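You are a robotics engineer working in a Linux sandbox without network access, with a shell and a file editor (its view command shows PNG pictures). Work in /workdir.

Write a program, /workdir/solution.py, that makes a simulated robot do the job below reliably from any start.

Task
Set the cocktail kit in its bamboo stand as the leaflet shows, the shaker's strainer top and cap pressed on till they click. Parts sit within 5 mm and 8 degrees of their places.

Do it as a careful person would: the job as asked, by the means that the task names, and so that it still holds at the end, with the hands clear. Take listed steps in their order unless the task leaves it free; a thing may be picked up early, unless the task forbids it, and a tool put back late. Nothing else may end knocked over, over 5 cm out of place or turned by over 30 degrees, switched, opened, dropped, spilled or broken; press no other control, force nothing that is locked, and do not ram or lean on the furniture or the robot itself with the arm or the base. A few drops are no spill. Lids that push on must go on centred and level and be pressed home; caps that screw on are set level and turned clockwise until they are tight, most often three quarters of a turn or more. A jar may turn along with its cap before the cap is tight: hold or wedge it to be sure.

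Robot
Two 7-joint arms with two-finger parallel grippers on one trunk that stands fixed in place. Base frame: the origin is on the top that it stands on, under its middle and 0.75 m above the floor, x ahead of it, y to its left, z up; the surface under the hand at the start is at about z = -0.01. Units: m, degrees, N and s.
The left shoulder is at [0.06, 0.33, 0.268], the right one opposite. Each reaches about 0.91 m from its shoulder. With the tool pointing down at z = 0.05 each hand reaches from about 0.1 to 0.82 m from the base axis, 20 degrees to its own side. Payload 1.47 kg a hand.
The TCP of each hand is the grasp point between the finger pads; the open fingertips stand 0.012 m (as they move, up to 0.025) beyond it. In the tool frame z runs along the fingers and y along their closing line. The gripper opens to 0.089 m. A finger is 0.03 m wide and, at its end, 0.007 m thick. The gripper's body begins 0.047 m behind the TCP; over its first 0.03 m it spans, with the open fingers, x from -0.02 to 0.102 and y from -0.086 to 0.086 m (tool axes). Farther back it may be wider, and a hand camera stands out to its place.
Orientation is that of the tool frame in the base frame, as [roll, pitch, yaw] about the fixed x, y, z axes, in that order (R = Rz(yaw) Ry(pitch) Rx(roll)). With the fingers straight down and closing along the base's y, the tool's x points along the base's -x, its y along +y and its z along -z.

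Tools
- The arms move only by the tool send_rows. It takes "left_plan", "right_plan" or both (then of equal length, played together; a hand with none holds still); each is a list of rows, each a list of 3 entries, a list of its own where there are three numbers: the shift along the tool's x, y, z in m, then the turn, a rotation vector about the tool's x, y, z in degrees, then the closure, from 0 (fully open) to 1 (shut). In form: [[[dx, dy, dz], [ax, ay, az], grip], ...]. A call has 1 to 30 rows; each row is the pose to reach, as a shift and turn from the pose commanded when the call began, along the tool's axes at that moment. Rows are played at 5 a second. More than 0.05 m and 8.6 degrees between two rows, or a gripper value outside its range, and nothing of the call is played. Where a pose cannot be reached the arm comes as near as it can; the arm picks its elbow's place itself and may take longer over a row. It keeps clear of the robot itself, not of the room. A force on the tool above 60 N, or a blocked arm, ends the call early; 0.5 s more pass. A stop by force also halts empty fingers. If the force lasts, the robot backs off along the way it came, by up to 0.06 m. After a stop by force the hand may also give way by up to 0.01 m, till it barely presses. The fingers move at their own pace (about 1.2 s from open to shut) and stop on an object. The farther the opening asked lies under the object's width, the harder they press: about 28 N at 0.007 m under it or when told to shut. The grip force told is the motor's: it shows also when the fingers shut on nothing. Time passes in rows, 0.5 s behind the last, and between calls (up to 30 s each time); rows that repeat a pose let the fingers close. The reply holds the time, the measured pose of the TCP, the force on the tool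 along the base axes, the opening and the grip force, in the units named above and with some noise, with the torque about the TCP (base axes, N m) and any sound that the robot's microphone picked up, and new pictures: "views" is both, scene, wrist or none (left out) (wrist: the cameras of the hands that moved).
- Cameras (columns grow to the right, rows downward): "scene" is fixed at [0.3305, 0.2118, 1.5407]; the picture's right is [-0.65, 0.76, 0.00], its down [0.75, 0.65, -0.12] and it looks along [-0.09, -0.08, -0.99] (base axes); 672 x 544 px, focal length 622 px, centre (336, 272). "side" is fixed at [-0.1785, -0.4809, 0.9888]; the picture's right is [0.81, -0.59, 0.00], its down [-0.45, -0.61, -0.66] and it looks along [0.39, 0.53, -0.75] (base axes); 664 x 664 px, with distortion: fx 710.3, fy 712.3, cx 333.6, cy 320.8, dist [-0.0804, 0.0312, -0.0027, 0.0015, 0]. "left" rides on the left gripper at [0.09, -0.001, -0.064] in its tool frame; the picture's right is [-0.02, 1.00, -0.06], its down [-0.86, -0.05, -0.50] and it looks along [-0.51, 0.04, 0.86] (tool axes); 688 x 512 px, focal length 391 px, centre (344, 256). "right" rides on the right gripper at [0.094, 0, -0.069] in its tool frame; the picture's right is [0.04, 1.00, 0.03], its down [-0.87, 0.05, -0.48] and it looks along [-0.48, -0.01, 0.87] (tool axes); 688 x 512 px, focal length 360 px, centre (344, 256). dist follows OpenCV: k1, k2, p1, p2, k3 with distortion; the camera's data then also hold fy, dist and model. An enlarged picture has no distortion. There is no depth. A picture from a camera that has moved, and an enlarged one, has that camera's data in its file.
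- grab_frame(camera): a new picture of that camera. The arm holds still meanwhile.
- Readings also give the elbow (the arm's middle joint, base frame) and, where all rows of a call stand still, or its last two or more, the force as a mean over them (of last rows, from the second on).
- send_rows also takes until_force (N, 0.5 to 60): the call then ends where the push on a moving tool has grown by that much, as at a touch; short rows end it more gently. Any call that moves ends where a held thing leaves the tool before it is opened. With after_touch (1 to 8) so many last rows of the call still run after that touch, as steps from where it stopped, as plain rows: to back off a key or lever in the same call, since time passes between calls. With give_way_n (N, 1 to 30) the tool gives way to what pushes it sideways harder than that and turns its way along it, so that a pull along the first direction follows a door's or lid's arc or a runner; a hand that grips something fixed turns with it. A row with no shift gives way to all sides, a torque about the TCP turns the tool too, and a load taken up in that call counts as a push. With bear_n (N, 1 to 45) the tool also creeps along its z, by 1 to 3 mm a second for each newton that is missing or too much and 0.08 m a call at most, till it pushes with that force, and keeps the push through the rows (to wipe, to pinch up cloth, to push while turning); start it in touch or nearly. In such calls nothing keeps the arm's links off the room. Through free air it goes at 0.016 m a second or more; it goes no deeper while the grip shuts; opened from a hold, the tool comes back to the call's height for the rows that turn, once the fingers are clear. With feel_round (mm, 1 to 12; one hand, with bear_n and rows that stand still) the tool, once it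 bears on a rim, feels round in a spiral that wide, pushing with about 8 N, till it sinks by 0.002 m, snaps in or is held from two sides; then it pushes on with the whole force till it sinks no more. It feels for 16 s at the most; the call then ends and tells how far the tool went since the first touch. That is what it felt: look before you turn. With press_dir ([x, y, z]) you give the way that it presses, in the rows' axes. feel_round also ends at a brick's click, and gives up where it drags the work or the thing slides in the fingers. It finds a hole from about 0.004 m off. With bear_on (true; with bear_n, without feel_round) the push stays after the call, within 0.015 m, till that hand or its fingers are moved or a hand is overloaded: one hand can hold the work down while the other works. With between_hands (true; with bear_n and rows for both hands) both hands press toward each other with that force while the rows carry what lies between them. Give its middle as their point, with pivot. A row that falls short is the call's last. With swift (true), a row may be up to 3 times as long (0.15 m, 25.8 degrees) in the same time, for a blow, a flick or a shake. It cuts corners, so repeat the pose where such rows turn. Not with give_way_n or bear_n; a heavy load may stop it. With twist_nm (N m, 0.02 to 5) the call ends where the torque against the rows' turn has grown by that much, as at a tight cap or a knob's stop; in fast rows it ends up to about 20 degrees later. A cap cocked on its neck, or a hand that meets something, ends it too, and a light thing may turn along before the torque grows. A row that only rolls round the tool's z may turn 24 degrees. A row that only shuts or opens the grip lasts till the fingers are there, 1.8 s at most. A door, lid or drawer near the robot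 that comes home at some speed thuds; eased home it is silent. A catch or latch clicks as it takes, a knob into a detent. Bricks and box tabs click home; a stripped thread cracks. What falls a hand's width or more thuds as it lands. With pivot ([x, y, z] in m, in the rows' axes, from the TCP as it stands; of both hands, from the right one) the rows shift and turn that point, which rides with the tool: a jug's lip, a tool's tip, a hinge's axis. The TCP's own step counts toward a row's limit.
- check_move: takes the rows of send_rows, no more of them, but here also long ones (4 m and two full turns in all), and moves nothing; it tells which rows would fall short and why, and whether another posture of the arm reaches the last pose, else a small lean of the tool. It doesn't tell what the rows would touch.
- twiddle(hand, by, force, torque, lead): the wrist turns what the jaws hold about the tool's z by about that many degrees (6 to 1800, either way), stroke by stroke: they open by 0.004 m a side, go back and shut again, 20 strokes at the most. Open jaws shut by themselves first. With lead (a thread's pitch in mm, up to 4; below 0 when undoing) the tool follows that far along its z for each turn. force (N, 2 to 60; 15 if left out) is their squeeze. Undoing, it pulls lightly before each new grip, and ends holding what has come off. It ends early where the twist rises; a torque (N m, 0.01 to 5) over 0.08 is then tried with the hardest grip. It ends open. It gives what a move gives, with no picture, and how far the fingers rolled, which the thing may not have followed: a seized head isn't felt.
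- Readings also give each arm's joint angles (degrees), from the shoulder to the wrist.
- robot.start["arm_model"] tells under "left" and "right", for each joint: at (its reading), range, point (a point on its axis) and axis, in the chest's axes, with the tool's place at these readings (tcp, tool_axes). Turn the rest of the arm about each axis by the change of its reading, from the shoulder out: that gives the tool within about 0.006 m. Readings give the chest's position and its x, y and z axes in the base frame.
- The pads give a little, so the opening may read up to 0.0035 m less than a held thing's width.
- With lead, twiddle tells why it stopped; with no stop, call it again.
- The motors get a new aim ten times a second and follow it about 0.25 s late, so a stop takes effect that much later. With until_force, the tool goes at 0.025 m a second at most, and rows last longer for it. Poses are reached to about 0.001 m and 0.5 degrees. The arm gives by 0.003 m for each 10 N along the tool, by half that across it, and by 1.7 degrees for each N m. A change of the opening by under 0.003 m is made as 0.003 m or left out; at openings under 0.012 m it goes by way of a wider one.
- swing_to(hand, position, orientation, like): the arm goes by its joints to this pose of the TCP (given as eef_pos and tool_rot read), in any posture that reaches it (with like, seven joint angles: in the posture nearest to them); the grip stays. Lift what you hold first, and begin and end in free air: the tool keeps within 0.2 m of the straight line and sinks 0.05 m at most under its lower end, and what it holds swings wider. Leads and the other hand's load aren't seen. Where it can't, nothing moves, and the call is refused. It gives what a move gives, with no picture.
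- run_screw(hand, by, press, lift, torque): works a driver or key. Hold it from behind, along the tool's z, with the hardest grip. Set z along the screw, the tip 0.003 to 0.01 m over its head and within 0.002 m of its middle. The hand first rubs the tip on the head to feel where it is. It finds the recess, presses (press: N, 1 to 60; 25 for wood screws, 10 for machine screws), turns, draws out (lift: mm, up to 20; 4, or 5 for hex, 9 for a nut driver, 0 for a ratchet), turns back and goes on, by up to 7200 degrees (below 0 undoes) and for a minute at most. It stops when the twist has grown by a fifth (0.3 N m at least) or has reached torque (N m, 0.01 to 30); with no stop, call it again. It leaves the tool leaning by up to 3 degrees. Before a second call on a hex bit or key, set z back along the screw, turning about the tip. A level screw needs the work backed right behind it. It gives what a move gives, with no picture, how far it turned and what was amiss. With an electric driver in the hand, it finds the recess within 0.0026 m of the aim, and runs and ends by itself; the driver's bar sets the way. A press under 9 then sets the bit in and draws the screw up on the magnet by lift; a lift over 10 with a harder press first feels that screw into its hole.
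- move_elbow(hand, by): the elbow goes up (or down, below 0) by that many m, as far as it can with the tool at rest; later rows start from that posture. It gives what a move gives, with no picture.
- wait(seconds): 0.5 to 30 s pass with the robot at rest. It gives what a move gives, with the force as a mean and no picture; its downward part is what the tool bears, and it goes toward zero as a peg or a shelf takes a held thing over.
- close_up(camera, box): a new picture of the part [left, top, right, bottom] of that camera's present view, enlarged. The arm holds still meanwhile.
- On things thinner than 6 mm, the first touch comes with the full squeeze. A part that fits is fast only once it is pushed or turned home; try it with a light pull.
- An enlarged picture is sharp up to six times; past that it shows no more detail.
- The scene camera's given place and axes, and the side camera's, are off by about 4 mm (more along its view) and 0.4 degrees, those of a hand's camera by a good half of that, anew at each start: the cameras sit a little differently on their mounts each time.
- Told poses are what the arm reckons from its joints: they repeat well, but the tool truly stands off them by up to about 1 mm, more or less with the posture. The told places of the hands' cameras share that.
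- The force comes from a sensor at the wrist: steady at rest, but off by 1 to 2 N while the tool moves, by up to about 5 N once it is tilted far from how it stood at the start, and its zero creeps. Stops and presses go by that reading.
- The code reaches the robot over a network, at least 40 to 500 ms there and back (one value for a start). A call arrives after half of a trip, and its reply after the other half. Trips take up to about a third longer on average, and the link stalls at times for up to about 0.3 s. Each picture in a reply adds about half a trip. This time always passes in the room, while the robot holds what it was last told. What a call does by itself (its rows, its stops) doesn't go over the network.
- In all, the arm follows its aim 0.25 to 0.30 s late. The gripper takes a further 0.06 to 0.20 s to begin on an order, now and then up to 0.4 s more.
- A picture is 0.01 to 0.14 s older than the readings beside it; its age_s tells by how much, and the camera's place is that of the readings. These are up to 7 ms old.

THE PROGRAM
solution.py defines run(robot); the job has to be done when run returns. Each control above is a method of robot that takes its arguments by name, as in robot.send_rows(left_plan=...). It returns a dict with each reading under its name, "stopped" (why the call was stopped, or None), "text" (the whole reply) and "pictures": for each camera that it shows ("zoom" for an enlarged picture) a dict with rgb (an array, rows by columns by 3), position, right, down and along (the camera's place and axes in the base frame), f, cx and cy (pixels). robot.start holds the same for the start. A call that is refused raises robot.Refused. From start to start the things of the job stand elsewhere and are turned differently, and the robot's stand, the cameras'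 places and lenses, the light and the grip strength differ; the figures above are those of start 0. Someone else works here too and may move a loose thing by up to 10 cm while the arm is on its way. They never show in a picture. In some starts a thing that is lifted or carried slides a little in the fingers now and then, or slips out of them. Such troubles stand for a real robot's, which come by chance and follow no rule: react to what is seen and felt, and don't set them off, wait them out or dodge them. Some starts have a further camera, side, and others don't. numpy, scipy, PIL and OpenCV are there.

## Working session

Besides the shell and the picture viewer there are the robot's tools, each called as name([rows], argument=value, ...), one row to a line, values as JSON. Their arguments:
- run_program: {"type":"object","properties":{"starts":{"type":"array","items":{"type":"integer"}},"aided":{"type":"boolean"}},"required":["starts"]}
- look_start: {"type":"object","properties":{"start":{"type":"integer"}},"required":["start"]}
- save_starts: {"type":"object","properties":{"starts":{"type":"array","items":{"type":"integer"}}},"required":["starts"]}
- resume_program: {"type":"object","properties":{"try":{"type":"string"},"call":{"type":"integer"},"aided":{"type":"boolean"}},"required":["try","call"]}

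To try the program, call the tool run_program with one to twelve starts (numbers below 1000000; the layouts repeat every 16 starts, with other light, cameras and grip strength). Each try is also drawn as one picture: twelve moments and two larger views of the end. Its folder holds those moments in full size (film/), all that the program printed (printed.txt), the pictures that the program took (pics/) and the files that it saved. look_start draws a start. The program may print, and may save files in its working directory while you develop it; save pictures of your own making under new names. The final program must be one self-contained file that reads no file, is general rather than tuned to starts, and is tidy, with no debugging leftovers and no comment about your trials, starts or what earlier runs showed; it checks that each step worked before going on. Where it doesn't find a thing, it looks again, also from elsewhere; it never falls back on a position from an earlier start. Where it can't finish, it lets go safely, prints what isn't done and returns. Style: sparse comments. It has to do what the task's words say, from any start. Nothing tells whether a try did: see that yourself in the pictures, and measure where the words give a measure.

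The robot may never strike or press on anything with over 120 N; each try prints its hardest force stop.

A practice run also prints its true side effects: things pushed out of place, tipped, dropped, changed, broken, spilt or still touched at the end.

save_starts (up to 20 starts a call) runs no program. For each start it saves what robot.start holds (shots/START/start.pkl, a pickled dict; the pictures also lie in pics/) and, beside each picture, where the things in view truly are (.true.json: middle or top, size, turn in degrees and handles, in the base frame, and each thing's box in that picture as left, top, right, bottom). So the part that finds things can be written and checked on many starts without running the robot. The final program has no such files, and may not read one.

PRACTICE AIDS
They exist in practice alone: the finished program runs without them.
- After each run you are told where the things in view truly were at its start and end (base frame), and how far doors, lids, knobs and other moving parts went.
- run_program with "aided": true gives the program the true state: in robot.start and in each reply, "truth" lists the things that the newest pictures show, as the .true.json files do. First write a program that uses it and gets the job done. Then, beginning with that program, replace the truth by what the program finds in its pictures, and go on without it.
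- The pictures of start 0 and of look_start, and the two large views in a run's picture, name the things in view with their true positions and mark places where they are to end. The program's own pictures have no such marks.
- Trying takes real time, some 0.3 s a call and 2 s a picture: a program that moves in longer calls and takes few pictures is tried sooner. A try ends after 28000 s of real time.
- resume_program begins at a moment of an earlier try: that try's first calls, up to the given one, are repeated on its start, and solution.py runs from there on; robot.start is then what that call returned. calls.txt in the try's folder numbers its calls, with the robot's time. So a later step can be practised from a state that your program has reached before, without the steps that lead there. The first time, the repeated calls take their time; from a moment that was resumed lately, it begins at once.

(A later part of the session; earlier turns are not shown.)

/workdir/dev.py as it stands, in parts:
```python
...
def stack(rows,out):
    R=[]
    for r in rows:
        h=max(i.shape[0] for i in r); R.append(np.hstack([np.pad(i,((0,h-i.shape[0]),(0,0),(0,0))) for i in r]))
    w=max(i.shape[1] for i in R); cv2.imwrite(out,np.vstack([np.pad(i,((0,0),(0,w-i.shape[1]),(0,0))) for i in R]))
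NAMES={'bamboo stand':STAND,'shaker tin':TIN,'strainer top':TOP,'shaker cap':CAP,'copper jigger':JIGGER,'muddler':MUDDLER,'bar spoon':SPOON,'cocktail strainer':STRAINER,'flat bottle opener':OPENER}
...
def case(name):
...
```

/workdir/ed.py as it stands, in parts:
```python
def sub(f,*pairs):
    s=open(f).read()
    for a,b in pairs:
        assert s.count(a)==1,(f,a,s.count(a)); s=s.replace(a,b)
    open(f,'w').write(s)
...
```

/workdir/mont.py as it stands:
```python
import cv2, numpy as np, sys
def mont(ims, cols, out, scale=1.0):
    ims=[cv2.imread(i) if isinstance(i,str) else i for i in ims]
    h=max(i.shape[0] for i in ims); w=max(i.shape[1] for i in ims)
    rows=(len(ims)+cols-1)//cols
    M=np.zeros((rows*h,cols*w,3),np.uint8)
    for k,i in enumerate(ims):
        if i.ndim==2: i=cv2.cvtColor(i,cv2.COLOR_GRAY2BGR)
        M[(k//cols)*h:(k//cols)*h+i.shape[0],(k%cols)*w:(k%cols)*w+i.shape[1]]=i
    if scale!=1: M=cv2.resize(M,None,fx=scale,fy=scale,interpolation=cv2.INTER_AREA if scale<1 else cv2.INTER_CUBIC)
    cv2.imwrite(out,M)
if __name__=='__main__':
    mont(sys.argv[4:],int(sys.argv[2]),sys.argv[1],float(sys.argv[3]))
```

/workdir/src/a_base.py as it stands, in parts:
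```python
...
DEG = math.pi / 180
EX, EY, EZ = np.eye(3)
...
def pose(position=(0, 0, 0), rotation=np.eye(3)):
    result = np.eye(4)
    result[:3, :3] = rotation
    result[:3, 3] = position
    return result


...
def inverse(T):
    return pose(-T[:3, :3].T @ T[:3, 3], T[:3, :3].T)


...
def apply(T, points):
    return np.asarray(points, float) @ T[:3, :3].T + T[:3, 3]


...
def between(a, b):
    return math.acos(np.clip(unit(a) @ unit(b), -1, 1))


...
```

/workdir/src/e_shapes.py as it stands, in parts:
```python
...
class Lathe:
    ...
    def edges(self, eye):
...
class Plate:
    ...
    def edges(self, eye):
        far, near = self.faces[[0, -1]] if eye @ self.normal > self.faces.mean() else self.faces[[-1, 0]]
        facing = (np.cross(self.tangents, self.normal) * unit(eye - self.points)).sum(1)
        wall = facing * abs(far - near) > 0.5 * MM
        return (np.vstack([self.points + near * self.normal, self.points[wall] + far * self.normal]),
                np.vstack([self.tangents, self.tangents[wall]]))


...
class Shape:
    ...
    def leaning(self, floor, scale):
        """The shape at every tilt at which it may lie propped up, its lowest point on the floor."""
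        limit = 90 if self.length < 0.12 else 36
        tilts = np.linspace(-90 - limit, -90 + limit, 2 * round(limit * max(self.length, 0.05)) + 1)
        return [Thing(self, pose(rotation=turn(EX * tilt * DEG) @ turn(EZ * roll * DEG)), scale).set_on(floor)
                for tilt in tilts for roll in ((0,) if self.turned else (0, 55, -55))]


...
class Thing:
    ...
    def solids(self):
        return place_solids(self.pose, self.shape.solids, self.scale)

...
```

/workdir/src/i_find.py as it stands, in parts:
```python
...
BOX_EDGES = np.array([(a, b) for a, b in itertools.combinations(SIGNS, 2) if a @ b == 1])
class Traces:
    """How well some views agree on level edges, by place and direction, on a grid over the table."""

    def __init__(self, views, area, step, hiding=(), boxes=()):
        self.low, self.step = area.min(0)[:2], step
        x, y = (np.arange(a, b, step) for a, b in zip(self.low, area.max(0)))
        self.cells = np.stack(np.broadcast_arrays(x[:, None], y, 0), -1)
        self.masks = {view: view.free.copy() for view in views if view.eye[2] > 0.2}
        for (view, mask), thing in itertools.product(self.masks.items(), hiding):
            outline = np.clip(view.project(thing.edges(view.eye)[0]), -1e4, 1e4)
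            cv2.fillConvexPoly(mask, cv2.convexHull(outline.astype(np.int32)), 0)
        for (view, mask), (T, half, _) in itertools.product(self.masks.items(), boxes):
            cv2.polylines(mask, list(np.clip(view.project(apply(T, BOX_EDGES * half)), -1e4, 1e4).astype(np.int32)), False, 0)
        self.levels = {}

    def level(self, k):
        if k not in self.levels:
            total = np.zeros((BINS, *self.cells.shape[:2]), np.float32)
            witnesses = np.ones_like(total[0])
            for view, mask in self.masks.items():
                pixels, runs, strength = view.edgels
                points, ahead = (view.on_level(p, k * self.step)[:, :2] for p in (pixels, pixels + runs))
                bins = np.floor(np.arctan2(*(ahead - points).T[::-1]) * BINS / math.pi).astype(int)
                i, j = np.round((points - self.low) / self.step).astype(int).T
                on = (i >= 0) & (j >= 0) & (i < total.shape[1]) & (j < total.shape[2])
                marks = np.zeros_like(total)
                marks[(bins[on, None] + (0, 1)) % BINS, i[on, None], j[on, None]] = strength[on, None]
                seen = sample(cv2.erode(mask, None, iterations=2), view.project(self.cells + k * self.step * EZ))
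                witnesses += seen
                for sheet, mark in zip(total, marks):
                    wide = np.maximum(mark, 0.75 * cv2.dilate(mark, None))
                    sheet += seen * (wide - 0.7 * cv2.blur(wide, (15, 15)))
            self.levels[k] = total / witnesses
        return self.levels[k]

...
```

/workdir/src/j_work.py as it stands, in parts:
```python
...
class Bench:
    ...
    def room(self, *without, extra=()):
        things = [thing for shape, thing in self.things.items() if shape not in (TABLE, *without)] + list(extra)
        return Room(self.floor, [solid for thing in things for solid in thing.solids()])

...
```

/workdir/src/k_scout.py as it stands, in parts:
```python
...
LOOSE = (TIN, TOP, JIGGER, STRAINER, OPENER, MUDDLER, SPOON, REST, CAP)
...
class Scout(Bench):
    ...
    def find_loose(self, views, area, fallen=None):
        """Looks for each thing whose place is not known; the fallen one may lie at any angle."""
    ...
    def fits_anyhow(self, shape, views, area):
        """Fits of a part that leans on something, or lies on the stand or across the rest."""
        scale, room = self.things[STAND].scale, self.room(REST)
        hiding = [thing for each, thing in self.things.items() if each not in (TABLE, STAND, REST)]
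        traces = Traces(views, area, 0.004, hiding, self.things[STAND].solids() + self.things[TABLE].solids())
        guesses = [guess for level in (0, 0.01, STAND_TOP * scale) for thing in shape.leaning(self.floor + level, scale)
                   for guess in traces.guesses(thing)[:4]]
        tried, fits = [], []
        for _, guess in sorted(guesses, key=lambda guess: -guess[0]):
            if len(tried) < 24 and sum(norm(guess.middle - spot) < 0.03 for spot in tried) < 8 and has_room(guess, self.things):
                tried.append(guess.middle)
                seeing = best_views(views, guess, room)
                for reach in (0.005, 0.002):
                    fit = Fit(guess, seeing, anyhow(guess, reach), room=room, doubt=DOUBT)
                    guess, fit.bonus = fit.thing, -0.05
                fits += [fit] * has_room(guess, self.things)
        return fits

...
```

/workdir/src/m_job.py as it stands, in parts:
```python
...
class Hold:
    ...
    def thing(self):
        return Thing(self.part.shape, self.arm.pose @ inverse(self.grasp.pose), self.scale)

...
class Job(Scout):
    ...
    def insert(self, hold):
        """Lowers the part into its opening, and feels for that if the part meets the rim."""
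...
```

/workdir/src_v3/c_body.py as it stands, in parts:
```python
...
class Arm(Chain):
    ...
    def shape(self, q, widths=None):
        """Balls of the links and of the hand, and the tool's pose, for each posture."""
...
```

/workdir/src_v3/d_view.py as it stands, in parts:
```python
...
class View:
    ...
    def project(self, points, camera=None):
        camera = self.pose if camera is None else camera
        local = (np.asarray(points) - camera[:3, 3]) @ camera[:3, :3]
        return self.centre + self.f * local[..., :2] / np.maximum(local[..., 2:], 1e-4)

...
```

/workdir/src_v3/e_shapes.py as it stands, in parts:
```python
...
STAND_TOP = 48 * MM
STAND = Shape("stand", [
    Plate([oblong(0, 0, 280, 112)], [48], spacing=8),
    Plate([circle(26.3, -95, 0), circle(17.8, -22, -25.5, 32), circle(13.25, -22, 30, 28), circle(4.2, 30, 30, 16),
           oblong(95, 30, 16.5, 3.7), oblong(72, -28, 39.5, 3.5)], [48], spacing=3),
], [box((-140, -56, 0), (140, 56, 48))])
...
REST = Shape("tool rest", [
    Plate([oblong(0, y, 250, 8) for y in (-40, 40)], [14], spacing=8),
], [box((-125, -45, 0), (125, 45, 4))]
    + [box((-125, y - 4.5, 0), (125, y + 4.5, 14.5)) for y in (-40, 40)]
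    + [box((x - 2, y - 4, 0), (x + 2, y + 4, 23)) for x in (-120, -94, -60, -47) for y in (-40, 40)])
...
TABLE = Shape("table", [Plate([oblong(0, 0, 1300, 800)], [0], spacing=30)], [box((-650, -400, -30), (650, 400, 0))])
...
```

```bash
cd /workdir && cat src/f_fit.py src/e_shapes.py src/d_view.py; cat exp/t17.py
```

```text
# ----------------------------------------------------------- edge fitting

PEAKS = 5


class Edges:
    """The picture's edges next to a thing's outline; offsets are in metres at the thing."""

    def __init__(self, thing, view, reach, room, doubt):
        points, tangents = thing.edges(view.eye)
        shown = view.shows(points)
        if room is not None and shown.any():
            shown &= room.shows(view.eye, points)
        self.share = shown.mean()
        points, tangents = points[shown], tangents[shown]
        self.points = points
        if len(points) < 8:
            self.share = 0.0
            return
        R = view.pose[:3, :3]
        pixels = view.project(points)
        run = unit(view.project(points + tangents * 1e-4) - pixels)
        across = run[:, ::-1] * (1, -1)
        flat = (pixels - view.centre) / view.f
        self.normals = np.column_stack([across, -(across * flat).sum(1)]) @ R.T
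        size = (points - view.eye) @ R[:, 2] / view.f
        self.pixel = float(np.median(size))
        self.noise = np.hypot(0.45 * size, max(doubt, thing.shape.roughness))
        blur = 0.7 if self.pixel > 0.55 * MM else 1.0 if self.pixel > 0.22 * MM else 1.5
        step = 0.7 * blur
        count = min(math.ceil(reach / self.pixel / step) + 4, 150)
        offsets = np.arange(-count, count + 1) * step
        grid = pixels[:, None] + across[:, None] * offsets[:, None]
        stretch = np.clip(0.55 * MM / self.pixel, 0.8, 3.0)
        gx, gy = (sum(sample(g, grid + run[:, None] * k * stretch) for k in range(-2, 3)) / 5
                  for g in view.slopes(blur))
        power, side = (((gx * d[:, None, :1] + gy * d[:, None, 1:]) ** 2).sum(2) for d in (across, run))
        height = np.sqrt(power)
        left, mid, right = height[:, :-2], height[:, 1:-1], height[:, 2:]
        sharp = np.maximum(power - 3 * side, 0)[:, 1:-1]
        rival = ndimage.maximum_filter1d(height, 11, axis=1)[:, 1:-1]
        strength = sharp ** 1.5 / (sharp ** 1.5 + 30) * ((mid > left) & (mid >= right))
        strength *= np.minimum(1, 2 * mid / (rival + 1e-6)) ** 2
        best = np.argsort(-strength * (1 - 0.2 * np.abs(offsets[1:-1]) / offsets[-1]), axis=1)[:, :PEAKS]
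        left, mid, right, self.strength = (np.take_along_axis(a, best, 1) for a in (left, mid, right, strength))
        shift = np.clip(0.5 * (right - left) / np.maximum(2 * mid - left - right, 1e-6), -0.5, 0.5)
        self.offsets = (offsets[1:-1][best] + shift * step) * size[:, None]


def freedom(shift=(), twist=(), scale=0.0):
    """Columns of (shift, turn, growth): the ways a fit may go, each one standard deviation long."""
    columns = [(*v, 0, 0, 0, 0) for v in shift] + [(0, 0, 0, *w, 0) for w in twist]
    return np.array(columns + ([(0,) * 6 + (scale,)] if scale else []), float).T


def on_table(shift, yaw=0.0, lift=0.0, lean=0.0, scale=0.0):
    return freedom([v for v in (EX * shift, EY * shift, EZ * lift) if v.any()],
                   [w for w in (EZ * yaw, EX * lean, EY * lean) if w.any()], scale)


def anyhow(thing, reach):
    x, y, z = thing.pose[:3, :3].T * 2 * reach / thing.shape.length
    return freedom(np.eye(3) * reach, [x, y] + [4 * z] * (not thing.shape.turned))


def moved(thing, change, pivot):
    rotation, growth = turn(change[3:6]), math.exp(change[6])
    position = pivot + change[:3] + growth * rotation @ (thing.pose[:3, 3] - pivot)
    return Thing(thing.shape, pose(position, rotation @ thing.pose[:3, :3]), thing.scale * growth)


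class Fit:
    """A thing moved onto the edges that the views show.

    score is the share of its outline that lies on edges; trust also weighs its weakest third and how much was in sight.
    """

    def __init__(self, guess, views, ways, pivot=None, starts=24, room=None, doubt=0.0):
        self.thing, self.score, self.trust, self.share, self.bonus = guess, 0.0, -1.0, 0.0, 0.0
        self.scores = {}  #DEV
        self.pivot = guess.middle if pivot is None else pivot
        self.information = np.zeros((7, 7))
        self.steps = np.zeros(ways.shape[1])
        arms = guess.corners() - self.pivot
        swing = ways[:3].T + np.cross(ways[3:6].T, arms[:, None]) + ways[6][:, None] * arms[:, None]
        spread = np.linalg.norm(swing, axis=2).max()
        for reach, width, count in ((2.6 * spread, spread / 2, starts), (spread / 2, spread / 8, 1), (0, 0, 1)):
            found = [(view, Edges(self.thing, view, reach + MM + 2 * doubt, room, doubt)) for view in views if view is not None]
            found = [(view, edges) for view, edges in found if edges.share > 0.12]
            if not found:
                self.score, self.trust = 0.0, -1.0
                return
            self.climb(found, ways, width, count)
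            self.thing = moved(guess, ways @ self.steps, self.pivot)

    def climb(self, found, ways, width, count):
        points, normals, offsets, strength, noise = (
            np.concatenate([getattr(edges, name) for _, edges in found])
            for name in ("points", "normals", "offsets", "strength", "noise"))
        arms = points - self.pivot - (ways @ self.steps)[:3]
        slope = np.column_stack([normals, np.cross(arms, normals), (arms * normals).sum(1)])
        jacobian = slope @ ways
        size = jacobian.shape[1]
        products = (jacobian[:, :, None] * jacobian[:, None]).reshape(len(points), -1)
        offsets = offsets + (jacobian @ self.steps)[:, None]

        def match(steps, sigma):
            miss = (offsets - (steps @ jacobian.T)[..., None]) / sigma[:, None]
            likeness = strength / (1 + 0.2 * miss * miss) ** 2
            nearest = likeness.argmax(2)
            return likeness.max(2), offsets[np.arange(len(points)), nearest]

        def merit(steps, sigma):
            return match(steps, sigma)[0].mean(1) - 0.002 * (steps ** 2).sum(1)

        steps = self.steps[None]
        if count > 1:
            trials = RANDOM.normal(size=(10 * count, size))
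            steps = np.vstack([steps, trials[np.argsort(-merit(trials, np.hypot(noise, 0.6 * width)))[:count - 1]]])
        for k in range(11 if width else 4):
            sigma = np.hypot(noise, width * 0.7 ** k)
            likeness, targets = match(steps, sigma)
            weights = 0.15 * likeness / sigma ** 2
            normal = (weights @ products).reshape(-1, size, size) + np.eye(size)
            steps = np.linalg.solve(normal, ((weights * targets) @ jacobian)[..., None])[..., 0]
        best = merit(steps, sigma).argmax()
        self.steps = steps[best]
        self.information = slope.T @ (slope * weights[best][:, None])
        likeness = match(self.steps[None], 1.6 * noise)[0][0]
        parts = np.split(likeness, np.cumsum([len(edges.points) for _, edges in found])[:-1])  #DEV
        self.scores = {view: float(part.mean()) for (view, _), part in zip(found, parts)}  #DEV
        self.score = float(likeness.mean())
        self.share = max(edges.share for _, edges in found)
        heights = apply(inverse(self.thing.pose), points)[:, 2] / (self.thing.shape.length * self.thing.scale)
        thirds = np.digitize(heights, (1 / 3, 2 / 3))
        weakest = ((np.bincount(thirds, likeness, 3) + 10 * self.score) / (np.bincount(thirds, None, 3) + 10)).min()
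        self.trust = (self.score + weakest) / 2 - 0.12 / sum(edges.share for _, edges in found)


def best_fit(fits):
    return max(fits, key=lambda fit: fit.trust + fit.bonus, default=None)


def calibrate(stand, views):
    """The stand's true pose and scale and each camera's mounting error, from views of the stand; or None."""
    sightings = []
    for view in views:
        wide = 1 if view.camera in HANDS else 2.5
        fit = Fit(stand, [view], on_table(wide * 0.004, 1.5 * DEG, wide * 0.006, 0.5 * DEG))
        fit = Fit(fit.thing, [view], on_table(0.002, 0.5 * DEG, 0.004, 0.7 * DEG), starts=1)
        if fit.score > 0.55 and fit.share > 0.4:
            spread = np.linalg.inv(fit.information[:6, :6] + np.eye(6))
            if view.camera in HANDS:
                sway = np.vstack([np.cross(np.eye(3), fit.pivot - view.eye).T, np.eye(3)]) * 0.05 * DEG
                spread += sway @ sway.T + np.diag([0.3 * MM] * 3 + [0] * 3) ** 2
            sightings.append((view, fit.thing, np.linalg.inv(np.linalg.cholesky(spread))))
    cameras = sorted({view.camera for view, _, _ in sightings})
    sigmas = [0.02, 0.02, 0.02, 0.1, 0.1]
    for camera in cameras:
        sigmas += [0.002] * 3 + [0.2 * DEG] * 3 if camera in HANDS else [0.004, 0.004, 0.007] + [0.35 * DEG] * 3

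    def unpack(steps):
        x = steps * sigmas
        T = upright(stand.pose[:3, 3] + x[:3], azimuth(stand.pose[:3, 0]) + x[3])
        return (Thing(STAND, T, stand.scale * (1 + x[4])),
                {camera: pose(e[:3], turn(e[3:])) for camera, e in zip(cameras, x[5:].reshape(-1, 6))})

    def misses(steps):
        true, fixes = unpack(steps)
        result = [steps]
        for view, seen, whiten in sightings:
            relative = inverse(view.told @ fixes[view.camera]) @ true.pose
            relative[:3, 3] *= seen.scale / true.scale
            due = seen.at(view.pose @ relative)
            result.append(whiten @ (*(due.middle - seen.middle), *turn_of(due.pose[:3, :3] @ seen.pose[:3, :3].T)))
        return np.concatenate(result)

    if len(sightings) < 2:
        return None
    solution = least_squares(misses, np.zeros(len(sigmas)), loss="soft_l1", f_scale=2.0)
    note("calibration", len(sightings), "of", len(views), "rms", np.sqrt((solution.fun ** 2).mean()))  #DEV
    return unpack(solution.x)


# ------------------------------------------------------------------ shapes
# Sizes are in mm, for a kit of scale 1. A part's origin is the middle of its
# foot, with z up and its face toward -y as it sits in the stand.

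MM = 1e-3
SIGNS = np.array(list(itertools.product((-1, 1), repeat=3)))


def circle(radius, x=0.0, y=0.0, count=40):
    angle = np.arange(count) * 2 * math.pi / count
    return np.column_stack([x + radius * np.cos(angle), y + radius * np.sin(angle)])


def oblong(x, y, width, height):
    return vec(x, y) + np.array([(-1, -1), (1, -1), (1, 1), (-1, 1)]) * (width / 2, height / 2)


def along_outline(corners, spacing, closed=True):
    """Points on a polygon and the tangents there."""
    corners = np.array(corners, float)
    points, tangents = [], []
    for a, b in zip(corners if closed else corners[:-1], np.roll(corners, -1, 0)):
        count = max(1, round(norm(b - a) / spacing))
        points += [a + (b - a) * (k + 0.5) / count for k in range(count)]
        tangents += [unit(b - a)] * count
    return np.array(points) * MM, np.array(tangents)


class Lathe:
    """The visible edges of a turned shape: its silhouette and its sharp rings."""

    def __init__(self, profile, rings, spacing=4):
        self.radii, self.heights = (np.array(profile, float) * MM).T
        self.samples, self.slopes = along_outline(profile, spacing, closed=False)
        runs = unit(np.diff([(0, profile[0][1])] + profile + [(0, profile[-1][1])], axis=0))
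        bends = {ring: (runs[k], runs[k + 1]) for k, ring in enumerate(profile)}
        bends.update({ring: (vec(1, 0), vec(-1, 0)) for ring in rings})
        points, faces = [], []
        for (radius, z), sides in bends.items():
            out = np.pad(circle(1, count=max(12, round(7 * radius / spacing))), ((0, 0), (0, 1)))
            points.append((out * radius + EZ * z) * MM)
            faces.append([out * dz - EZ * dr for dr, dz in sides])
        self.rings, self.faces = np.vstack(points), np.concatenate(faces, 1)

    def edges(self, eye):
        (r, z), (dr, dz) = self.samples.T, self.slopes.T
        cosine = (r + dr * (eye[2] - z) / np.maximum(dz, 1e-6)) / max(math.hypot(*eye[:2]), 1e-6)
        seen = np.flatnonzero(np.abs(cosine) < 1)
        seen = np.tile(seen[::2] if math.hypot(*eye[:2]) < 0.35 * abs(eye[2]) else seen, 2)
        angle = azimuth(eye) + np.arccos(cosine[seen]) * np.repeat((1, -1), len(seen) // 2)
        out = np.column_stack([np.cos(angle), np.sin(angle), 0 * angle])
        outline = out * r[seen, None] + EZ * z[seen, None]
        normals = out * dz[seen, None] - EZ * dr[seen, None]
        rings = self.rings[(self.faces * (eye - self.rings)).sum(2).prod(0) <= 0]
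        points = np.vstack([outline, rings])
        tangents = unit(np.vstack([np.cross(normals, eye - outline), np.cross(EZ, rings)]))
        way = points[:, None] + unit(eye - points)[:, None] * np.geomspace(1.5 * MM, 0.12, 14)[:, None]
        wall = np.interp(way[..., 2], self.heights, self.radii, 0, 0)
        shown = (np.hypot(way[..., 0], way[..., 1]) > wall - 0.15 * MM).all(1)
        return points[shown], tangents[shown]


class Plate:
    """The visible edges of a flat shape; outlines run counter-clockwise round the material."""

    def __init__(self, outlines, faces, axes=np.eye(3), spacing=5, closed=True, origin=(0, 0, 0)):
        pieces = [along_outline(outline, spacing, closed) for outline in outlines]
        self.points, self.tangents = (np.vstack(each) @ axes[:2] for each in zip(*pieces))
        self.points += np.array(origin) * MM
        self.normal, self.faces = axes[2], np.array(faces) * MM

    def edges(self, eye):
        far, near = self.faces[[0, -1]] if eye @ self.normal > self.faces.mean() else self.faces[[-1, 0]]
        facing = (np.cross(self.tangents, self.normal) * unit(eye - self.points)).sum(1)
        wall = facing * abs(far - near) > 0.5 * MM
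        return (np.vstack([self.points + near * self.normal, self.points[wall] + far * self.normal]),
                np.vstack([self.tangents, self.tangents[wall]]))


class Stretched:
    """A piece under a linear map."""

    def __init__(self, piece, matrix, origin):
        self.piece, self.matrix, self.origin = piece, matrix, vec(*origin) * MM

    def edges(self, eye):
        points, tangents = self.piece.edges(np.linalg.solve(self.matrix, eye - self.origin))
        return points @ self.matrix.T + self.origin, unit(tangents @ self.matrix.T)


class Shape:
    """A thing's edges for the cameras and its solids for the planner.

    stances are the ways it can rest, the usual one first: its tilt in degrees and the height of its origin.
    """

    def __init__(self, name, pieces, solids, stances=((0, 0),), roughness=0.14):
        self.name, self.pieces, self.stances, self.roughness = name, pieces, stances, roughness * MM
        self.solids = place_solids(np.eye(4), solids, MM)
        self.corners = np.vstack([apply(P, SIGNS * (half + (r, r, 0))) for P, half, r in self.solids])
        self.middle = (self.corners.min(0) + self.corners.max(0)) / 2
        self.turned = all(isinstance(piece, Lathe) for piece in pieces)
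        self.length = self.corners[:, 2].max()

    def edges(self, eye):
        return [np.vstack(each) for each in zip(*(piece.edges(eye) for piece in self.pieces))]

    def resting(self, floor, scale):
        return [Thing(self, pose(EZ * (floor + height * MM * scale), turn(EX * tilt * DEG)), scale)
                for tilt, height in self.stances]

    def leaning(self, floor, scale):
        """The shape at every tilt at which it may lie propped up, its lowest point on the floor."""
        limit = 90 if self.length < 0.12 else 36
        tilts = np.linspace(-90 - limit, -90 + limit, 2 * round(limit * max(self.length, 0.05)) + 1)
        return [Thing(self, pose(rotation=turn(EX * tilt * DEG) @ turn(EZ * roll * DEG)), scale).set_on(floor)
                for tilt in tilts for roll in ((0,) if self.turned else (0, 55, -55))]


FACE_ON = np.array([EX, EZ, -EY])
STAND_TOP = 48 * MM

STAND = Shape("stand", [
    Plate([oblong(0, 0, 280, 112)], [48], spacing=8),
    Plate([circle(26.3, -95, 0), circle(17.8, -22, -25.5, 32), circle(13.25, -22, 30, 28), circle(4.2, 30, 30, 16),
           oblong(95, 30, 16.5, 3.7), oblong(72, -28, 39.5, 3.5)], [48], spacing=3),
], [box((-140, -56, 0), (140, 56, 48))])

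TIN = Shape("shaker tin", [
    Lathe([(22.5, 0), (23.5, 1), (29.6, 105)], [(23.5, 1), (29.6, 105), (28.6, 105)]),
], [drum(26.5, 0, 52), drum(29.6, 52, 105)], [(0, 0), (-86.6, 23.5), (180, 105)])

TOP = Shape("strainer top", [
    Lathe([(31.5, 0), (31, 10), (29.7, 17), (27.3, 23), (23.3, 29), (16.3, 34.5), (16, 51), (15.5, 52)],
          [(31.5, 0), (16.3, 34.5), (15.5, 52)], 3),
], [drum(32, 0, 20), drum(28, 20, 29), drum(22, 29, 35), drum(16.3, 35, 52)], [(0, 0), (-112, 34), (180, 52)])

CAP = Shape("shaker cap", [
    Lathe([(18.15, 0), (18.15, 3.5), (17.6, 4.5), (17.6, 22.7), (16.4, 24)], [(18.15, 0), (16.4, 24)], 3),
], [drum(19, 0, 24)], [(0, 0), (-90, 19), (180, 24)])

JIGGER = Shape("jigger", [
    Lathe([(16.9, 0), (7.8, 35), (7.8, 40), (20.9, 88)], [(16.9, 0), (20.9, 88), (19.9, 88)], 3),
], [drum(17, 0, 18), drum(14, 18, 62), drum(17.5, 62, 75), drum(21, 75, 88)], [(0, 0), (-87.4, 17), (180, 88)])

MUDDLER = Shape("muddler", [
    Lathe([(10.3, 0), (12.3, 2), (12.3, 39.5), (9.5, 42.7), (9.5, 156), (14.3, 170), (14.3, 177), (11.3, 180)],
          [(12.3, 2), (9.5, 42.7), (11.3, 180)]),
], [drum(12.3, 0, 42), drum(9.5, 42, 158), drum(14.3, 158, 180)], [(-90, 23.5), (-89.3, 12.3)])

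SPOON = Shape("bar spoon", [
    Lathe([(2.5, 0), (3.45, 1), (3.45, 42), (2.55, 50), (2.55, 151), (1.8, 174)], [(3.2, 0.5)]),
    Stretched(Lathe([(1, 0), (4, 0.5), (7, 1.6), (9.5, 3.2), (11.4, 5)], [(11.4, 5)], 2),
              FACE_ON.T * (1, 1.68, 1), (0, 4.4, 193)),
], [drum(3.5, 0, 50), drum(2.6, 50, 173), box((-11.4, -1, 173), (11.4, 4.5, 212))],
    [(-90, 16.6), (-90, 3.5)], roughness=0.35)

STRAINER = Shape("cocktail strainer", [
    Plate([[(-7.5, 92), (-7.5, 4), (-5, 0), (5, 0), (7.5, 4), (7.5, 92)]
           + [(34 * math.sin(a), 124 - 34 * math.cos(a)) for a in np.linspace(0.36, 2 * math.pi - 0.36, 40)]],
          [-1.25, 1.25], FACE_ON, 4),
    Plate([oblong(x, 124, 3.6, 36 - abs(x) * 2 / 3)[::-1] for x in (-18, -9, 0, 9, 18)], [-1.25, 1.25], FACE_ON, 9),
], [box((-7.5, -1.25, 0), (7.5, 1.25, 92)), (pose((0, -5, 124), FACE_ON.T), vec(0, 0, 6.5), 34.5)],
    [(-90, 15.3), (-90, 1.3), (90, 11)], roughness=0.2)

COIL = Shape("coil", [
    Plate([[(r * math.sin(a), 124 + r * math.cos(a)) for r in (26, 30)] for a in np.linspace(-1.8, 1.8, 60)],
          [7], FACE_ON, closed=False),
], [box((-34, -11, 90), (34, 0, 158))])

OPENER = Shape("bottle opener", [
    Plate([[(-15, 0), (15, 0), (19, 5), (19, 165), (15, 170), (-15, 170), (-19, 165), (-19, 5)],
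           circle(10.6, 0, 24, 20)[::-1], oblong(0, 148, 26, 18)[::-1]], [-1.25, 1.25], FACE_ON, 4),
], [box((-19, -1.25, 0), (19, 1.25, 170))], [(-90, 15.3), (-90, 1.3)])

REST = Shape("tool rest", [
    Plate([oblong(0, y, 250, 8) for y in (-40, 40)], [14], spacing=8),
], [box((-125, -45, 0), (125, 45, 4))]
    + [box((-125, y - 4.5, 0), (125, y + 4.5, 14.5)) for y in (-40, 40)]
    + [box((x - 2, y - 4, 0), (x + 2, y + 4, 23)) for x in (-120, -94, -60, -47) for y in (-40, 40)])

CRADLE = 107 * MM

TABLE = Shape("table", [Plate([oblong(0, 0, 1300, 800)], [0], spacing=30)], [box((-650, -400, -30), (650, 400, 0))])

# A wall may stand past either end of the table, and another bench along either side.
SURROUNDINGS = [box((x, -2000, 0), (x + 1000, 2000, 2000)) for x in (-1860, 860)] + [
    box((-900, y, 0), (900, y + 1000, 300)) for y in (-1520, 520)]

BOARD = pose((0, -96.5, 0), turn(EX * 60 * DEG))
LEAFLET = Shape("leaflet", [
    Plate([oblong(0, 155.5, 422, 303), oblong(127, 51, 138, 54)], [0], BOARD[:3, :3].T, 12, origin=BOARD[:3, 3]),
    Plate([[(-202, v), (202, v)] for v in (100, 188, 276)] + [[(u, 100), (u, 276)] for u in (-101, 0, 101)],
          [0], BOARD[:3, :3].T, 25, closed=False, origin=BOARD[:3, 3]),
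], [(BOARD @ pose((0, 154, -2)), vec(211, 154, 4), 0.0), box((-211, -97, 0), (211, 97, 8)),
    box((-130, -20, 0), (130, 80, 120)), box((-130, 15, 0), (130, 55, 200))])


class Thing:
    """A shape at a pose, at a scale."""

    def __init__(self, shape, T, scale):
        self.shape, self.pose, self.scale = shape, T, scale

    def at(self, T):
        return Thing(self.shape, T, self.scale)

    def set_on(self, floor):
        return self.at(shifted(self.pose, EZ * (floor - self.edges(EX * 100)[0][:, 2].min())))

    def point(self, local):
        return apply(self.pose, np.asarray(local) * self.scale)

    @property
    def middle(self):
        return self.point(self.shape.middle)

    @property
    def is_round(self):
        """Whether it looks alike from all sides as it stands."""
        return self.shape.turned and abs(self.pose[2, 2]) > 0.9

    @property
    def radius(self):
        return np.linalg.norm((self.corners() - self.middle)[:, :2], axis=1).max()

    def corners(self, margin=0.0):
        corners = self.point(self.shape.corners)
        return (corners[:, None] + margin * np.vstack([np.eye(3), -np.eye(3)])).reshape(-1, 3)

    def solids(self):
        return place_solids(self.pose, self.shape.solids, self.scale)

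    def edges(self, eye):
        points, tangents = self.shape.edges(apply(inverse(self.pose), eye) / self.scale)
        return self.point(points), tangents @ self.pose[:3, :3].T


# ---------------------------------------------------------------- pictures

def camera_pose(picture):
    u, _, vt = np.linalg.svd(np.column_stack([picture["right"], picture["down"], picture["along"]]))
    return pose(picture["position"], u @ vt)


class View:
    """A picture without lens distortion, with its camera."""

    def __init__(self, camera, picture, fix=np.eye(4), screens=NO_BALLS):
        self.camera = camera
        self.told = camera_pose(picture)
        self.pose = self.told @ fix
        self.f, self.centre = float(picture["f"]), vec(picture["cx"], picture["cy"]) - 0.5
        self.rgb = np.ascontiguousarray(picture["rgb"], np.uint8)
        if picture.get("dist") is not None:
            wanted = np.array([[self.f, 0, self.centre[0]], [0, self.f, self.centre[1]], [0, 0, 1]])
            lens = wanted.copy()
            lens[1, 1] = picture.get("fy", self.f)
            self.rgb = cv2.undistort(self.rgb, lens, np.array(picture["dist"], float), None, wanted)
        self.size = vec(*self.rgb.shape[1::-1])
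        self.screens = screens

    @property
    def eye(self):
        return self.pose[:3, 3]

    def project(self, points, camera=None):
        camera = self.pose if camera is None else camera
        local = (np.asarray(points) - camera[:3, 3]) @ camera[:3, :3]
        return self.centre + self.f * local[..., :2] / np.maximum(local[..., 2:], 1e-4)

    def rays(self, pixels):
        flat = (np.asarray(pixels, float) - self.centre) / self.f
        return unit(flat @ self.pose[:3, :2].T + self.pose[:3, 2])

    def on_level(self, pixels, z):
        rays = self.rays(pixels)
        return self.eye + rays * (z - self.eye[2]) / np.minimum(rays[..., 2:], -1e-3)

    def inside(self, pixels, border=2):
        return ((pixels >= border) & (pixels <= self.size - 1 - border)).all(-1)

    def pixel_size(self, point):
        return max((point - self.eye) @ self.pose[:3, 2], 0.02) / self.f

    def shows(self, points):
        return self.inside(self.project(points), 3) & ~screened(self.eye, points, self.screens)

    def slopes(self, blur):
        """Colour gradients in x and y, in units of the picture's grain."""
        cache = self.__dict__.setdefault("cache", {})
        if blur not in cache:
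            tones = np.sqrt(self.rgb.astype(np.float32) + 8) @ OPPONENT.T
            tones = np.dstack([cv2.GaussianBlur(tones[..., k], (0, 0), blur * (1.4 if k else 1)) for k in range(3)])
            gx, gy = (cv2.Scharr(tones, cv2.CV_32F, dx, 1 - dx) / 32 for dx in (1, 0))
            grain = np.percentile(np.hypot(gx, gy)[::3, ::3], 40, axis=(0, 1)) + 0.012 / blur
            cache[blur] = gx / grain.astype(np.float32), gy / grain.astype(np.float32)
        return cache[blur]

    def free(self):
        """A mask of the pixels in which the robot does not hide the table."""
        pixels = np.dstack(np.meshgrid(*(np.arange(2, side, 4) for side in self.size)))
        shown = ~screened(self.eye, self.on_level(pixels, 0.02), self.screens)
        return cv2.resize(shown.astype(np.uint8), self.rgb.shape[1::-1])

    def edgels(self):
        """The pixels on edges, with each edge's direction and strength, the strongest last."""
        gx, gy = self.slopes(0.7)
        a, b = (cv2.GaussianBlur(m.sum(2), (0, 0), 0.6) for m in (gx * gx - gy * gy, 2 * gx * gy))
        power = np.hypot(a, b)
        rows, columns = np.nonzero(power > 14)
        angle = np.arctan2(b[rows, columns], a[rows, columns]) / 2
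        across, pixels = np.column_stack([np.cos(angle), np.sin(angle)]), np.column_stack([columns, rows])
        own, before, behind = (ndimage.map_coordinates(power, (pixels + k * across).T[::-1], order=1) for k in (0, -1, 1))
        ridge = np.flatnonzero((own > before) & (own >= behind))
        ridge = ridge[np.argsort(own[ridge])]
        return pixels[ridge], across[ridge, ::-1] * (1, -1), own[ridge] / (own[ridge] + 30)


OPPONENT = np.array([(0.58, 0.58, 0.58), (0.7, 0, -0.7), (0.41, -0.82, 0.41)], np.float32)


def screened(eye, points, balls):
    """Which points the balls hide from the eye."""
    centres = balls[:, :3] - eye
    apart = np.linalg.norm(centres, axis=1) > balls[:, 3] + 0.012
    centres, radii = centres[apart], balls[apart, 3] + 1.5 * MM
    offsets = points - eye
    depth = unit(offsets) @ centres.T
    before = (depth > 0) & (depth < np.linalg.norm(offsets, axis=-1)[..., None] + radii)
    return (before & ((centres ** 2).sum(1) - depth ** 2 < radii ** 2)).any(-1)


def sample(image, pixels):
    pixels = np.asarray(pixels, np.float32)
    return cv2.remap(image, pixels[..., 0], pixels[..., 1], cv2.INTER_LINEAR, borderMode=cv2.BORDER_CONSTANT)
from dev import *
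import dev
dev.note=lambda *a:None
k,n=int(sys.argv[1]),int(sys.argv[2]); pat=sys.argv[3] if len(sys.argv)>3 else '*'; only=sys.argv[4] if len(sys.argv)>4 else ''
for f in sorted(glob.glob(f'runs/{pat}/case_*.pkl'))[k::n]:
    job,views,d=case(f)
    if only not in d['fallen']: continue
    sh=[s for s in LOOSE if s.name==d['fallen']][0]; t=d['truth'][[a for a in NAMES if NAMES[a] is sh][0]]; c=np.array(t['centre'])
    ad=job.adopt; t0=time.time()
    def adopt(fits):
        if fits and fits[0].thing.shape is sh:
            g=[x.trust for x in fits if norm(x.thing.middle-c)<0.012]; b=[x.trust for x in fits if norm(x.thing.middle-c)>=0.012]
            print(f[14:17],f[-7:-4],sh.name.split()[-1][:5],'%.2f %.2f'%(max(g,default=0),max(b,default=0)),'%ds'%(time.time()-t0),end=' | ',flush=True)
        ad(fits)
    job.adopt=adopt; job.find_loose(views,d['area'],sh)
```

```bash
cd /workdir && ls runs/*/case_*.pkl | wc -l; cat exp/e7.py; cat exp/c1.py; cat exp/devhooks.py; (for nm in jigger cap top; do timeout 250 ./py exp/t17.py 0 1 '01[78]*' $nm; done > /tmp/o1.txt 2>&1 &) ; for nm in muddler opener tin; do timeout 180 ./py exp/t17.py 0 1 '01[78]*' $nm; done; cat /tmp/o1.txt
```

```text
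81
def _truth(job,shape):
    tr=job.rig.robot.truth; n=[k for k in NAMES if NAMES[k] is shape][0]
    return (np.round(np.array(tr[n]['centre'])*1e3),tr[n]['yaw'],tr[n]['tilt']) if n in tr else None
_fl=Scout.find_loose
def find_loose(self,views,area,fallen=None):
    if fallen is not None:
        V=[{k:(cv2.imencode('.png',v)[1] if k=='rgb' else v) for k,v in w.__dict__.items() if k not in('cache','free','edgels')} for w in views]
        st=dict(self.rig.robot.start); st['pictures']={c:dict(p,rgb=np.zeros((*p['rgb'].shape[:2],0))) for c,p in st['pictures'].items()}
        pickle.dump(dict(views=V,area=area,floor=self.floor,things={s.name:(t.pose,t.scale) for s,t in self.things.items()},truth=dict(self.rig.robot.truth),start=st,fallen=fallen.name),open('case_%03d.pkl'%_LOG[1],'wb'))
    _fl(self,views,area,fallen)
    if fallen is not None: note('TRUTH',fallen.name,_truth(self,fallen))
Scout.find_loose=find_loose
_bring=Job.bring; _dropped=set(); DROP=globals().get('DROP')
def bring(self,hold):
    if hold.part in _dropped or (DROP and hold.part.shape not in DROP): return _bring(self,hold)
    _dropped.add(hold.part); arm=hold.arm
    goal=self.mouth(hold.part); here=hold.thing.middle; f=_rng.uniform(0,0.85)
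    top=max(goal[2]+0.03-hold.thing.corners()[:,2].min(),0) if f>0.3 else 0
    T=shifted(arm.aim,(goal-here)*(f,f,0)+EZ*(top+0.02)); T[:3,:3]=turn(_rng.normal(size=3)*0.3)@T[:3,:3]
    Ts=[[T]] if not globals().get('ROLL') else [[pose(T[:3,3]+EZ*0.08,turn(EZ*b)@turn(hold.thing.pose[:3,2]*a)@arm.aim[:3,:3])] for a in (1.9,-1.9) for b in range(6)]
    ways=follow(arm,Ts,self.obstacles(),self.mate(arm).bulk())
    if ways: self.travel(arm,ways[0][2][0])
    note('DROP',hold.part.name,f,bool(ways),hold.thing.middle*1e3)
    arm.load=NO_BALLS; self.rig.set_opening(arm,arm.width+0.02)
    raise Failed('dropped on purpose')
Job.bring=bring
_run=run
def run(robot):
    global _rng
    _rng=np.random.default_rng(int(abs(robot.start['left_eef_pos'][0]*1e4)+robot.start['pictures']['scene']['rgb'].sum()%1000))
    try: _run(Recorder(robot))
    except Exception: note(traceback.format_exc()); raise
DROP=(SPOON,STRAINER); ROLL=1
import time, pickle, traceback, os
np.set_printoptions(precision=2,suppress=True,linewidth=200)
_LOG=[None,0,0.0,0]
def _fmt(a):
    if isinstance(a,float): return '%.4g'%a
    if type(a).__name__=='dict_values': return str(np.array(list(a)))
    if isinstance(a,Grasp):
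        c=apply(inverse(a.pose),a.point)
        return 'h%d w%.1f a%d%s pad(%d,%d)'%(a.point[2]*1e3+.5,a.width*1e3,between(a.pose[:3,2],-EZ)/DEG+.5,'+' if a.pose[2,0]<=1e-6 else '-',c[0]*1e3,(fingertip(a.width)-c[2])*1e3)
    return str(a)
def note(*a):
    if _LOG[0] is None: _LOG[0]=open('notes.txt','w',buffering=1)
    _LOG[0].write('[%d %.0f] '%(_LOG[1],_LOG[2])+' '.join(map(_fmt,a))+'\n')
def keep(tag,views,*things):
    ims=[]
    for v in views:
        if v is None: continue
        im=v.rgb[:,:,::-1].copy()
        for th in things:
            P,_=th.edges(v.eye)
            for p,k in zip(v.project(P),v.shows(P)):
                if abs(p).max()<5000: cv2.circle(im,(int(round(p[0]*8)),int(round(p[1]*8))),8,(0,255,0) if k else (0,0,255),-1,cv2.LINE_AA,3)
        ims.append(im)
    if ims:
        h=max(i.shape[0] for i in ims); _LOG[3]+=1
        cv2.imwrite('k%03d_%03d_%s.jpg'%(_LOG[1],_LOG[3],tag.split()[-1]),np.hstack([np.pad(i,((0,h-i.shape[0]),(0,0),(0,0))) for i in ims]))
class Recorder:
    def __init__(s,robot):
        s.r=robot; s.start=robot.start; s.Refused=robot.Refused; s.f=open('rec.pkl','wb'); s.truth={}
        s.dump('start',{},robot.start)
    def dump(s,n,k,r):
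        if isinstance(r,dict):
            for t in r.get('truth') or []: s.truth[t['name']]=t
            r=dict(r); r['pictures']={c:{a:b for a,b in p.items() if a!='rgb'} for c,p in (r.get('pictures') or {}).items()}
        pickle.dump((n,k,r),s.f); s.f.flush()
    def __getattr__(s,n):
        def f(**k):
            _LOG[1]+=1
            try: r=getattr(s.r,n)(**k)
            except s.Refused as e: s.dump(n,k,str(e)); raise
            _LOG[2]=r.get('clock',_LOG[2]); s.dump(n,k,r)
            extra=[l for l in r['text'].splitlines() if not l.startswith(('clock','left','right','chest','stopped'))]
            if r.get('stopped') or (extra and not r.get('pictures')): note('    !',n,(r.get('stopped') or '')[:110],' | '.join(extra)[:400])
            return r
        return f
NAMES={'bamboo stand':STAND,'shaker tin':TIN,'strainer top':TOP,'shaker cap':CAP,'copper jigger':JIGGER,'muddler':MUDDLER,'bar spoon':SPOON,'cocktail strainer':STRAINER,'flat bottle opener':OPENER,'tool rest':REST,'leaflet':LEAFLET}
def true_thing(truth,n):
    t=truth[n]; s=truth['bamboo stand']['size'][0]/0.28 if n!='leaflet' else t['size'][0]/0.42; sh=NAMES[n]
    R=turn(EZ*t['yaw']*DEG)
    if t['tilt']>45: R=R@turn(EX*-math.pi/2)
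    return Thing(sh,pose(np.array(t['centre'])-R@sh.middle*s,R),s)
def tell(job,part):
    tr=job.rig.robot.truth; n=[k for k in NAMES if NAMES[k] is part.shape][0]
    if n not in tr: return ''
    s=tr['bamboo stand']; t=tr[n]; k=s['size'][0]/0.28
    return 'TRUE %s yaw %d tilt %d'%(apply(inverse(upright(s['centre'],s['yaw']*DEG)),t['centre'])*1e3/k,wrap((t['yaw']-s['yaw'])*DEG)/DEG,t['tilt'])
200 510 muddl 0.81 0.51 9s | 200 545 muddl 0.78 0.32 8s | 201 365 muddl 0.81 0.29 9s | 202 377 muddl 0.81 0.42 9s | 203 489 muddl 0.71 0.33 10s | 200 874 opene 0.89 0.35 13s | 200 912 opene 0.90 0.51 13s | 201 677 opene 0.91 0.52 14s | 202 717 opene 0.90 0.57 14s | 203 804 opene 0.84 0.64 14s | 200 079 tin 0.83 0.34 8s | 201 076 tin 0.76 0.34 8s | 202 077 tin 0.78 0.38 8s | 203 077 tin 0.76 0.39 9s | 204 076 tin 0.84 0.45 7s | 200 437 jigge 0.85 0.29 7s | 201 293 jigge 0.87 0.28 7s | 202 310 jigge 0.81 0.25 8s | 203 381 jigge 0.83 0.32 8s | 203 413 jigge 0.00 0.32 7s | 203 435 jigge 0.00 0.37 13s | 203 457 jigge 0.27 0.32 13s | 203 877 jigge 0.00 0.31 12s | 203 899 jigge 0.00 0.29 12s | 200 268 cap 0.00 0.73 4s | 200 306 cap 0.74 0.54 5s | 200 344 cap 0.79 0.65 4s | 200 397 cap 0.79 0.43 5s | 201 211 cap 0.76 0.80 4s | 202 226 cap 0.76 0.57 5s | 203 249 cap 0.66 0.42 5s | 203 292 cap 0.77 0.44 5s | 200 139 top 0.77 0.39 6s | 200 174 top 0.75 0.31 6s | 200 228 top 0.86 0.37 6s | 201 134 top 0.73 0.34 6s | 
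```

```bash
cd /workdir && cat > exp/t18.py <<'E'
from dev import *
import dev
dev.note=lambda *a:None
for f in sys.argv[1:]:
    job,views,d=case(f)
    sh=[s for s in LOOSE if s.name==d['fallen']][0]; t=d['truth'][[a for a in NAMES if NAMES[a] is sh][0]]; c=np.array(t['centre'])
    st=job.things[STAND]
    print(f,'true',apply(inverse(st.pose),c)*1e3/st.scale,t['tilt'],'known',[s.name for s in job.things])
    ad=job.adopt
    def adopt(fits):
        if fits and fits[0].thing.shape is sh:
            for x in sorted(fits,key=lambda x:-x.trust-x.bonus)[:6]:
                print('  %.2f %.2f %+.2f share %.2f'%(x.score,x.trust,x.bonus,x.share),apply(inverse(st.pose),x.thing.middle)*1e3/st.scale,int(between(x.thing.pose[:3,2],EZ)/DEG))
        ad(fits)
    job.adopt=adopt; job.find_loose(views,d['area'],sh)
E
./py exp/t18.py runs/017_start200/case_268.pkl runs/017_start201/case_211.pkl runs/017_start200/case_344.pkl runs/017_start203/case_804.pkl
```

```text
runs/017_start200/case_268.pkl true [-149.3966 -348.2252  139.1453] 20 known ['table', 'stand', 'leaflet', 'jigger', 'cocktail strainer', 'bottle opener', 'muddler', 'bar spoon', 'tool rest', 'shaker tin', 'strainer top']
  0.84 0.73 +0.00 share 1.00 [-224.5851 -278.7748   13.7666] 180
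  0.84 0.73 -0.05 share 1.00 [-224.4714 -278.8149   13.9172] 179
  0.74 0.64 +0.04 share 1.00 [-224.1503 -278.5622   13.5744] 0
  0.84 0.73 -0.05 share 1.00 [-224.4702 -278.8006   13.9188] 179
  0.78 0.70 -0.05 share 1.00 [-225.013  -278.9836   15.6064] 8
  0.77 0.69 -0.05 share 1.00 [-224.9652 -278.9431   15.4153] 8
runs/017_start201/case_211.pkl true [-77.3244 287.1633  12.8146] 180 known ['table', 'stand', 'leaflet', 'jigger', 'cocktail strainer', 'bottle opener', 'muddler', 'bar spoon', 'tool rest', 'shaker tin', 'strainer top']
  0.84 0.77 +0.00 share 1.00 [-77.057  287.3114  13.6115] 180
  0.93 0.80 -0.05 share 1.00 [-26.2984 -21.282   68.5938] 13
  0.93 0.79 -0.05 share 1.00 [-24.6461 -23.0322  60.7061] 14
  0.91 0.79 -0.05 share 1.00 [-25.4055 -22.2231  64.5767] 15
  0.84 0.77 -0.05 share 1.00 [-77.1064 287.1447  13.7824] 178
  0.84 0.76 -0.05 share 1.00 [-77.2247 287.147   13.6273] 178
runs/017_start200/case_344.pkl true [-207.2583  118.2136   19.3936] 97 known ['table', 'stand', 'leaflet', 'jigger', 'cocktail strainer', 'bottle opener', 'muddler', 'bar spoon', 'tool rest', 'shaker tin', 'strainer top']
  0.83 0.79 -0.05 share 1.00 [-207.1494  118.2302   19.7045] 96
  0.83 0.79 -0.05 share 1.00 [-207.1484  118.2312   19.7013] 96
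  0.83 0.79 -0.05 share 1.00 [-207.1535  118.2311   19.7144] 96
  0.76 0.69 -0.05 share 1.00 [-207.539   118.2038   19.4909] 81
  0.69 0.63 +0.00 share 1.00 [-207.187   118.3436   19.927 ] 90
  0.84 0.65 -0.05 share 1.00 [-20.2092 -26.5412  57.8499] 9
runs/017_start203/case_804.pkl true [-418.8757  121.0396   15.4429] 90 known ['table', 'stand', 'leaflet', 'tool rest', 'shaker tin', 'strainer top', 'shaker cap', 'muddler', 'bar spoon', 'cocktail strainer']
  0.89 0.84 +0.04 share 1.00 [-419.1745  120.5973   15.3562] 90
  0.89 0.84 -0.05 share 1.00 [-419.1727  120.6054   15.3476] 89
  0.89 0.84 -0.05 share 1.00 [-419.1729  120.605    15.3483] 89
  0.89 0.84 -0.05 share 1.00 [-419.1727  120.6051   15.3477] 89
  0.89 0.84 -0.05 share 1.00 [-419.1727  120.6046   15.3472] 89
  0.89 0.84 -0.05 share 1.00 [-419.1726  120.6043   15.3469] 89
```

```bash
cd /workdir && cp -r src src_v4 && cat > /tmp/e12.py <<'E'
import sys; sys.path.insert(0,'/workdir')
from ed import *
sub('src/i_find.py',
("hiding=(), boxes=()):","hiding=(), lines=()):"),
('''    """How well some views agree on level edges, by place and direction, on a grid over the table."""
''','''    """How well some views agree on level edges, by place and direction, on a grid over the table.

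    What lies behind the hiding things, or on the given lines, is left out.
    """
'''),
('''        for (view, mask), thing in itertools.product(self.masks.items(), hiding):
            outline = np.clip(view.project(thing.edges(view.eye)[0]), -1e4, 1e4)
            cv2.fillConvexPoly(mask, cv2.convexHull(outline.astype(np.int32)), 0)
        for (view, mask), (T, half, _) in itertools.product(self.masks.items(), boxes):
            cv2.polylines(mask, list(np.clip(view.project(apply(T, BOX_EDGES * half)), -1e4, 1e4).astype(np.int32)), False, 0)
''','''        for view, mask in self.masks.items():
            for thing in hiding:
                cv2.fillConvexPoly(mask, cv2.convexHull(view.whole_pixels(thing.edges(view.eye)[0])), 0)
            for ends in lines:
                cv2.polylines(mask, list(view.whole_pixels(ends)), False, 0)
'''))
sub('src/d_view.py',
('''    def rays(self, pixels):''','''    def whole_pixels(self, points):
        return np.clip(self.project(points), -1e4, 1e4).astype(np.int32)

    def rays(self, pixels):'''))
sub('src/k_scout.py',
('''        scale, room = self.things[STAND].scale, self.room(REST)
''','''        stand, room = self.things[STAND], self.room(REST)
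        points, tangents = stand.edges(stand.middle + EZ)
        lines = [apply(T, BOX_EDGES * half) for T, half, _ in stand.solids() + self.things[TABLE].solids()]
        lines.append(np.stack([points - 0.002 * tangents, points + 0.002 * tangents], 1))
'''),
('''hiding, self.things[STAND].solids() + self.things[TABLE].solids())
        guesses = [guess for level in (0, 0.01, STAND_TOP * scale) for thing in shape.leaning(self.floor + level, scale)
                   for guess in traces.guesses(thing)[:4]]
''','''hiding, lines)
        guesses = [guess for level in (0, 0.01, STAND_TOP * stand.scale)
                   for thing in shape.leaning(self.floor + level, stand.scale) for guess in traces.guesses(thing)[:4]]
'''))
E
python3 /tmp/e12.py; cat ed.py; (timeout 280 ./py exp/t17.py 0 2 '01[78]*' cap > /tmp/o1.txt;timeout 280 ./py exp/t17.py 0 2 '01[78]*' strainer >> /tmp/o1.txt )& timeout 280 ./py exp/t17.py 1 2 '01[78]*' cap; timeout 280 ./py exp/t17.py 1 2 '01[78]*' strainer; wait; cat /tmp/o1.txt
```

```text
def sub(f,*pairs):
    s=open(f).read()
    for a,b in pairs:
        assert s.count(a)==1,(f,a,s.count(a)); s=s.replace(a,b)
    open(f,'w').write(s)
def between(f,a,b,new):
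    s=open(f).read(); i=s.index(a); j=s.index(b,i) if b else len(s); open(f,'w').write(s[:i]+new+s[j:])
200 306 cap 0.74 0.53 4s | 200 397 cap 0.79 0.43 4s | 201 211 cap 0.77 0.55 3s | 202 226 cap 0.76 0.57 4s | 203 292 cap 0.77 0.44 3s | 200 139 top 0.77 0.39 6s | 200 228 top 0.86 0.38 5s | 200 736 strai 0.88 0.64 12s | 202 642 strai 0.89 0.57 13s | 203 168 top 0.72 0.29 6s | 203 742 strai 0.81 0.45 14s | 204 449 strai 0.90 0.71 12s | 205 104 top 0.73 0.40 6s | 205 378 strai 0.88 0.51 14s | 200 268 cap 0.00 0.73 4s | 200 344 cap 0.79 0.44 4s | 203 249 cap 0.66 0.46 4s | 200 174 top 0.75 0.31 5s | 200 765 strai 0.89 0.56 12s | 201 134 top 0.73 0.34 6s | 201 609 strai 0.85 0.58 14s | 202 147 top 0.77 0.36 6s | 203 133 top 0.66 0.44 7s | 203 713 strai 0.83 0.51 15s | 204 136 top 0.82 0.33 6s | 204 482 strai 0.88 0.47 13s | 206 348 strai 0.90 0.60 15s | 207 382 strai 0.91 0.60 13s | 
```

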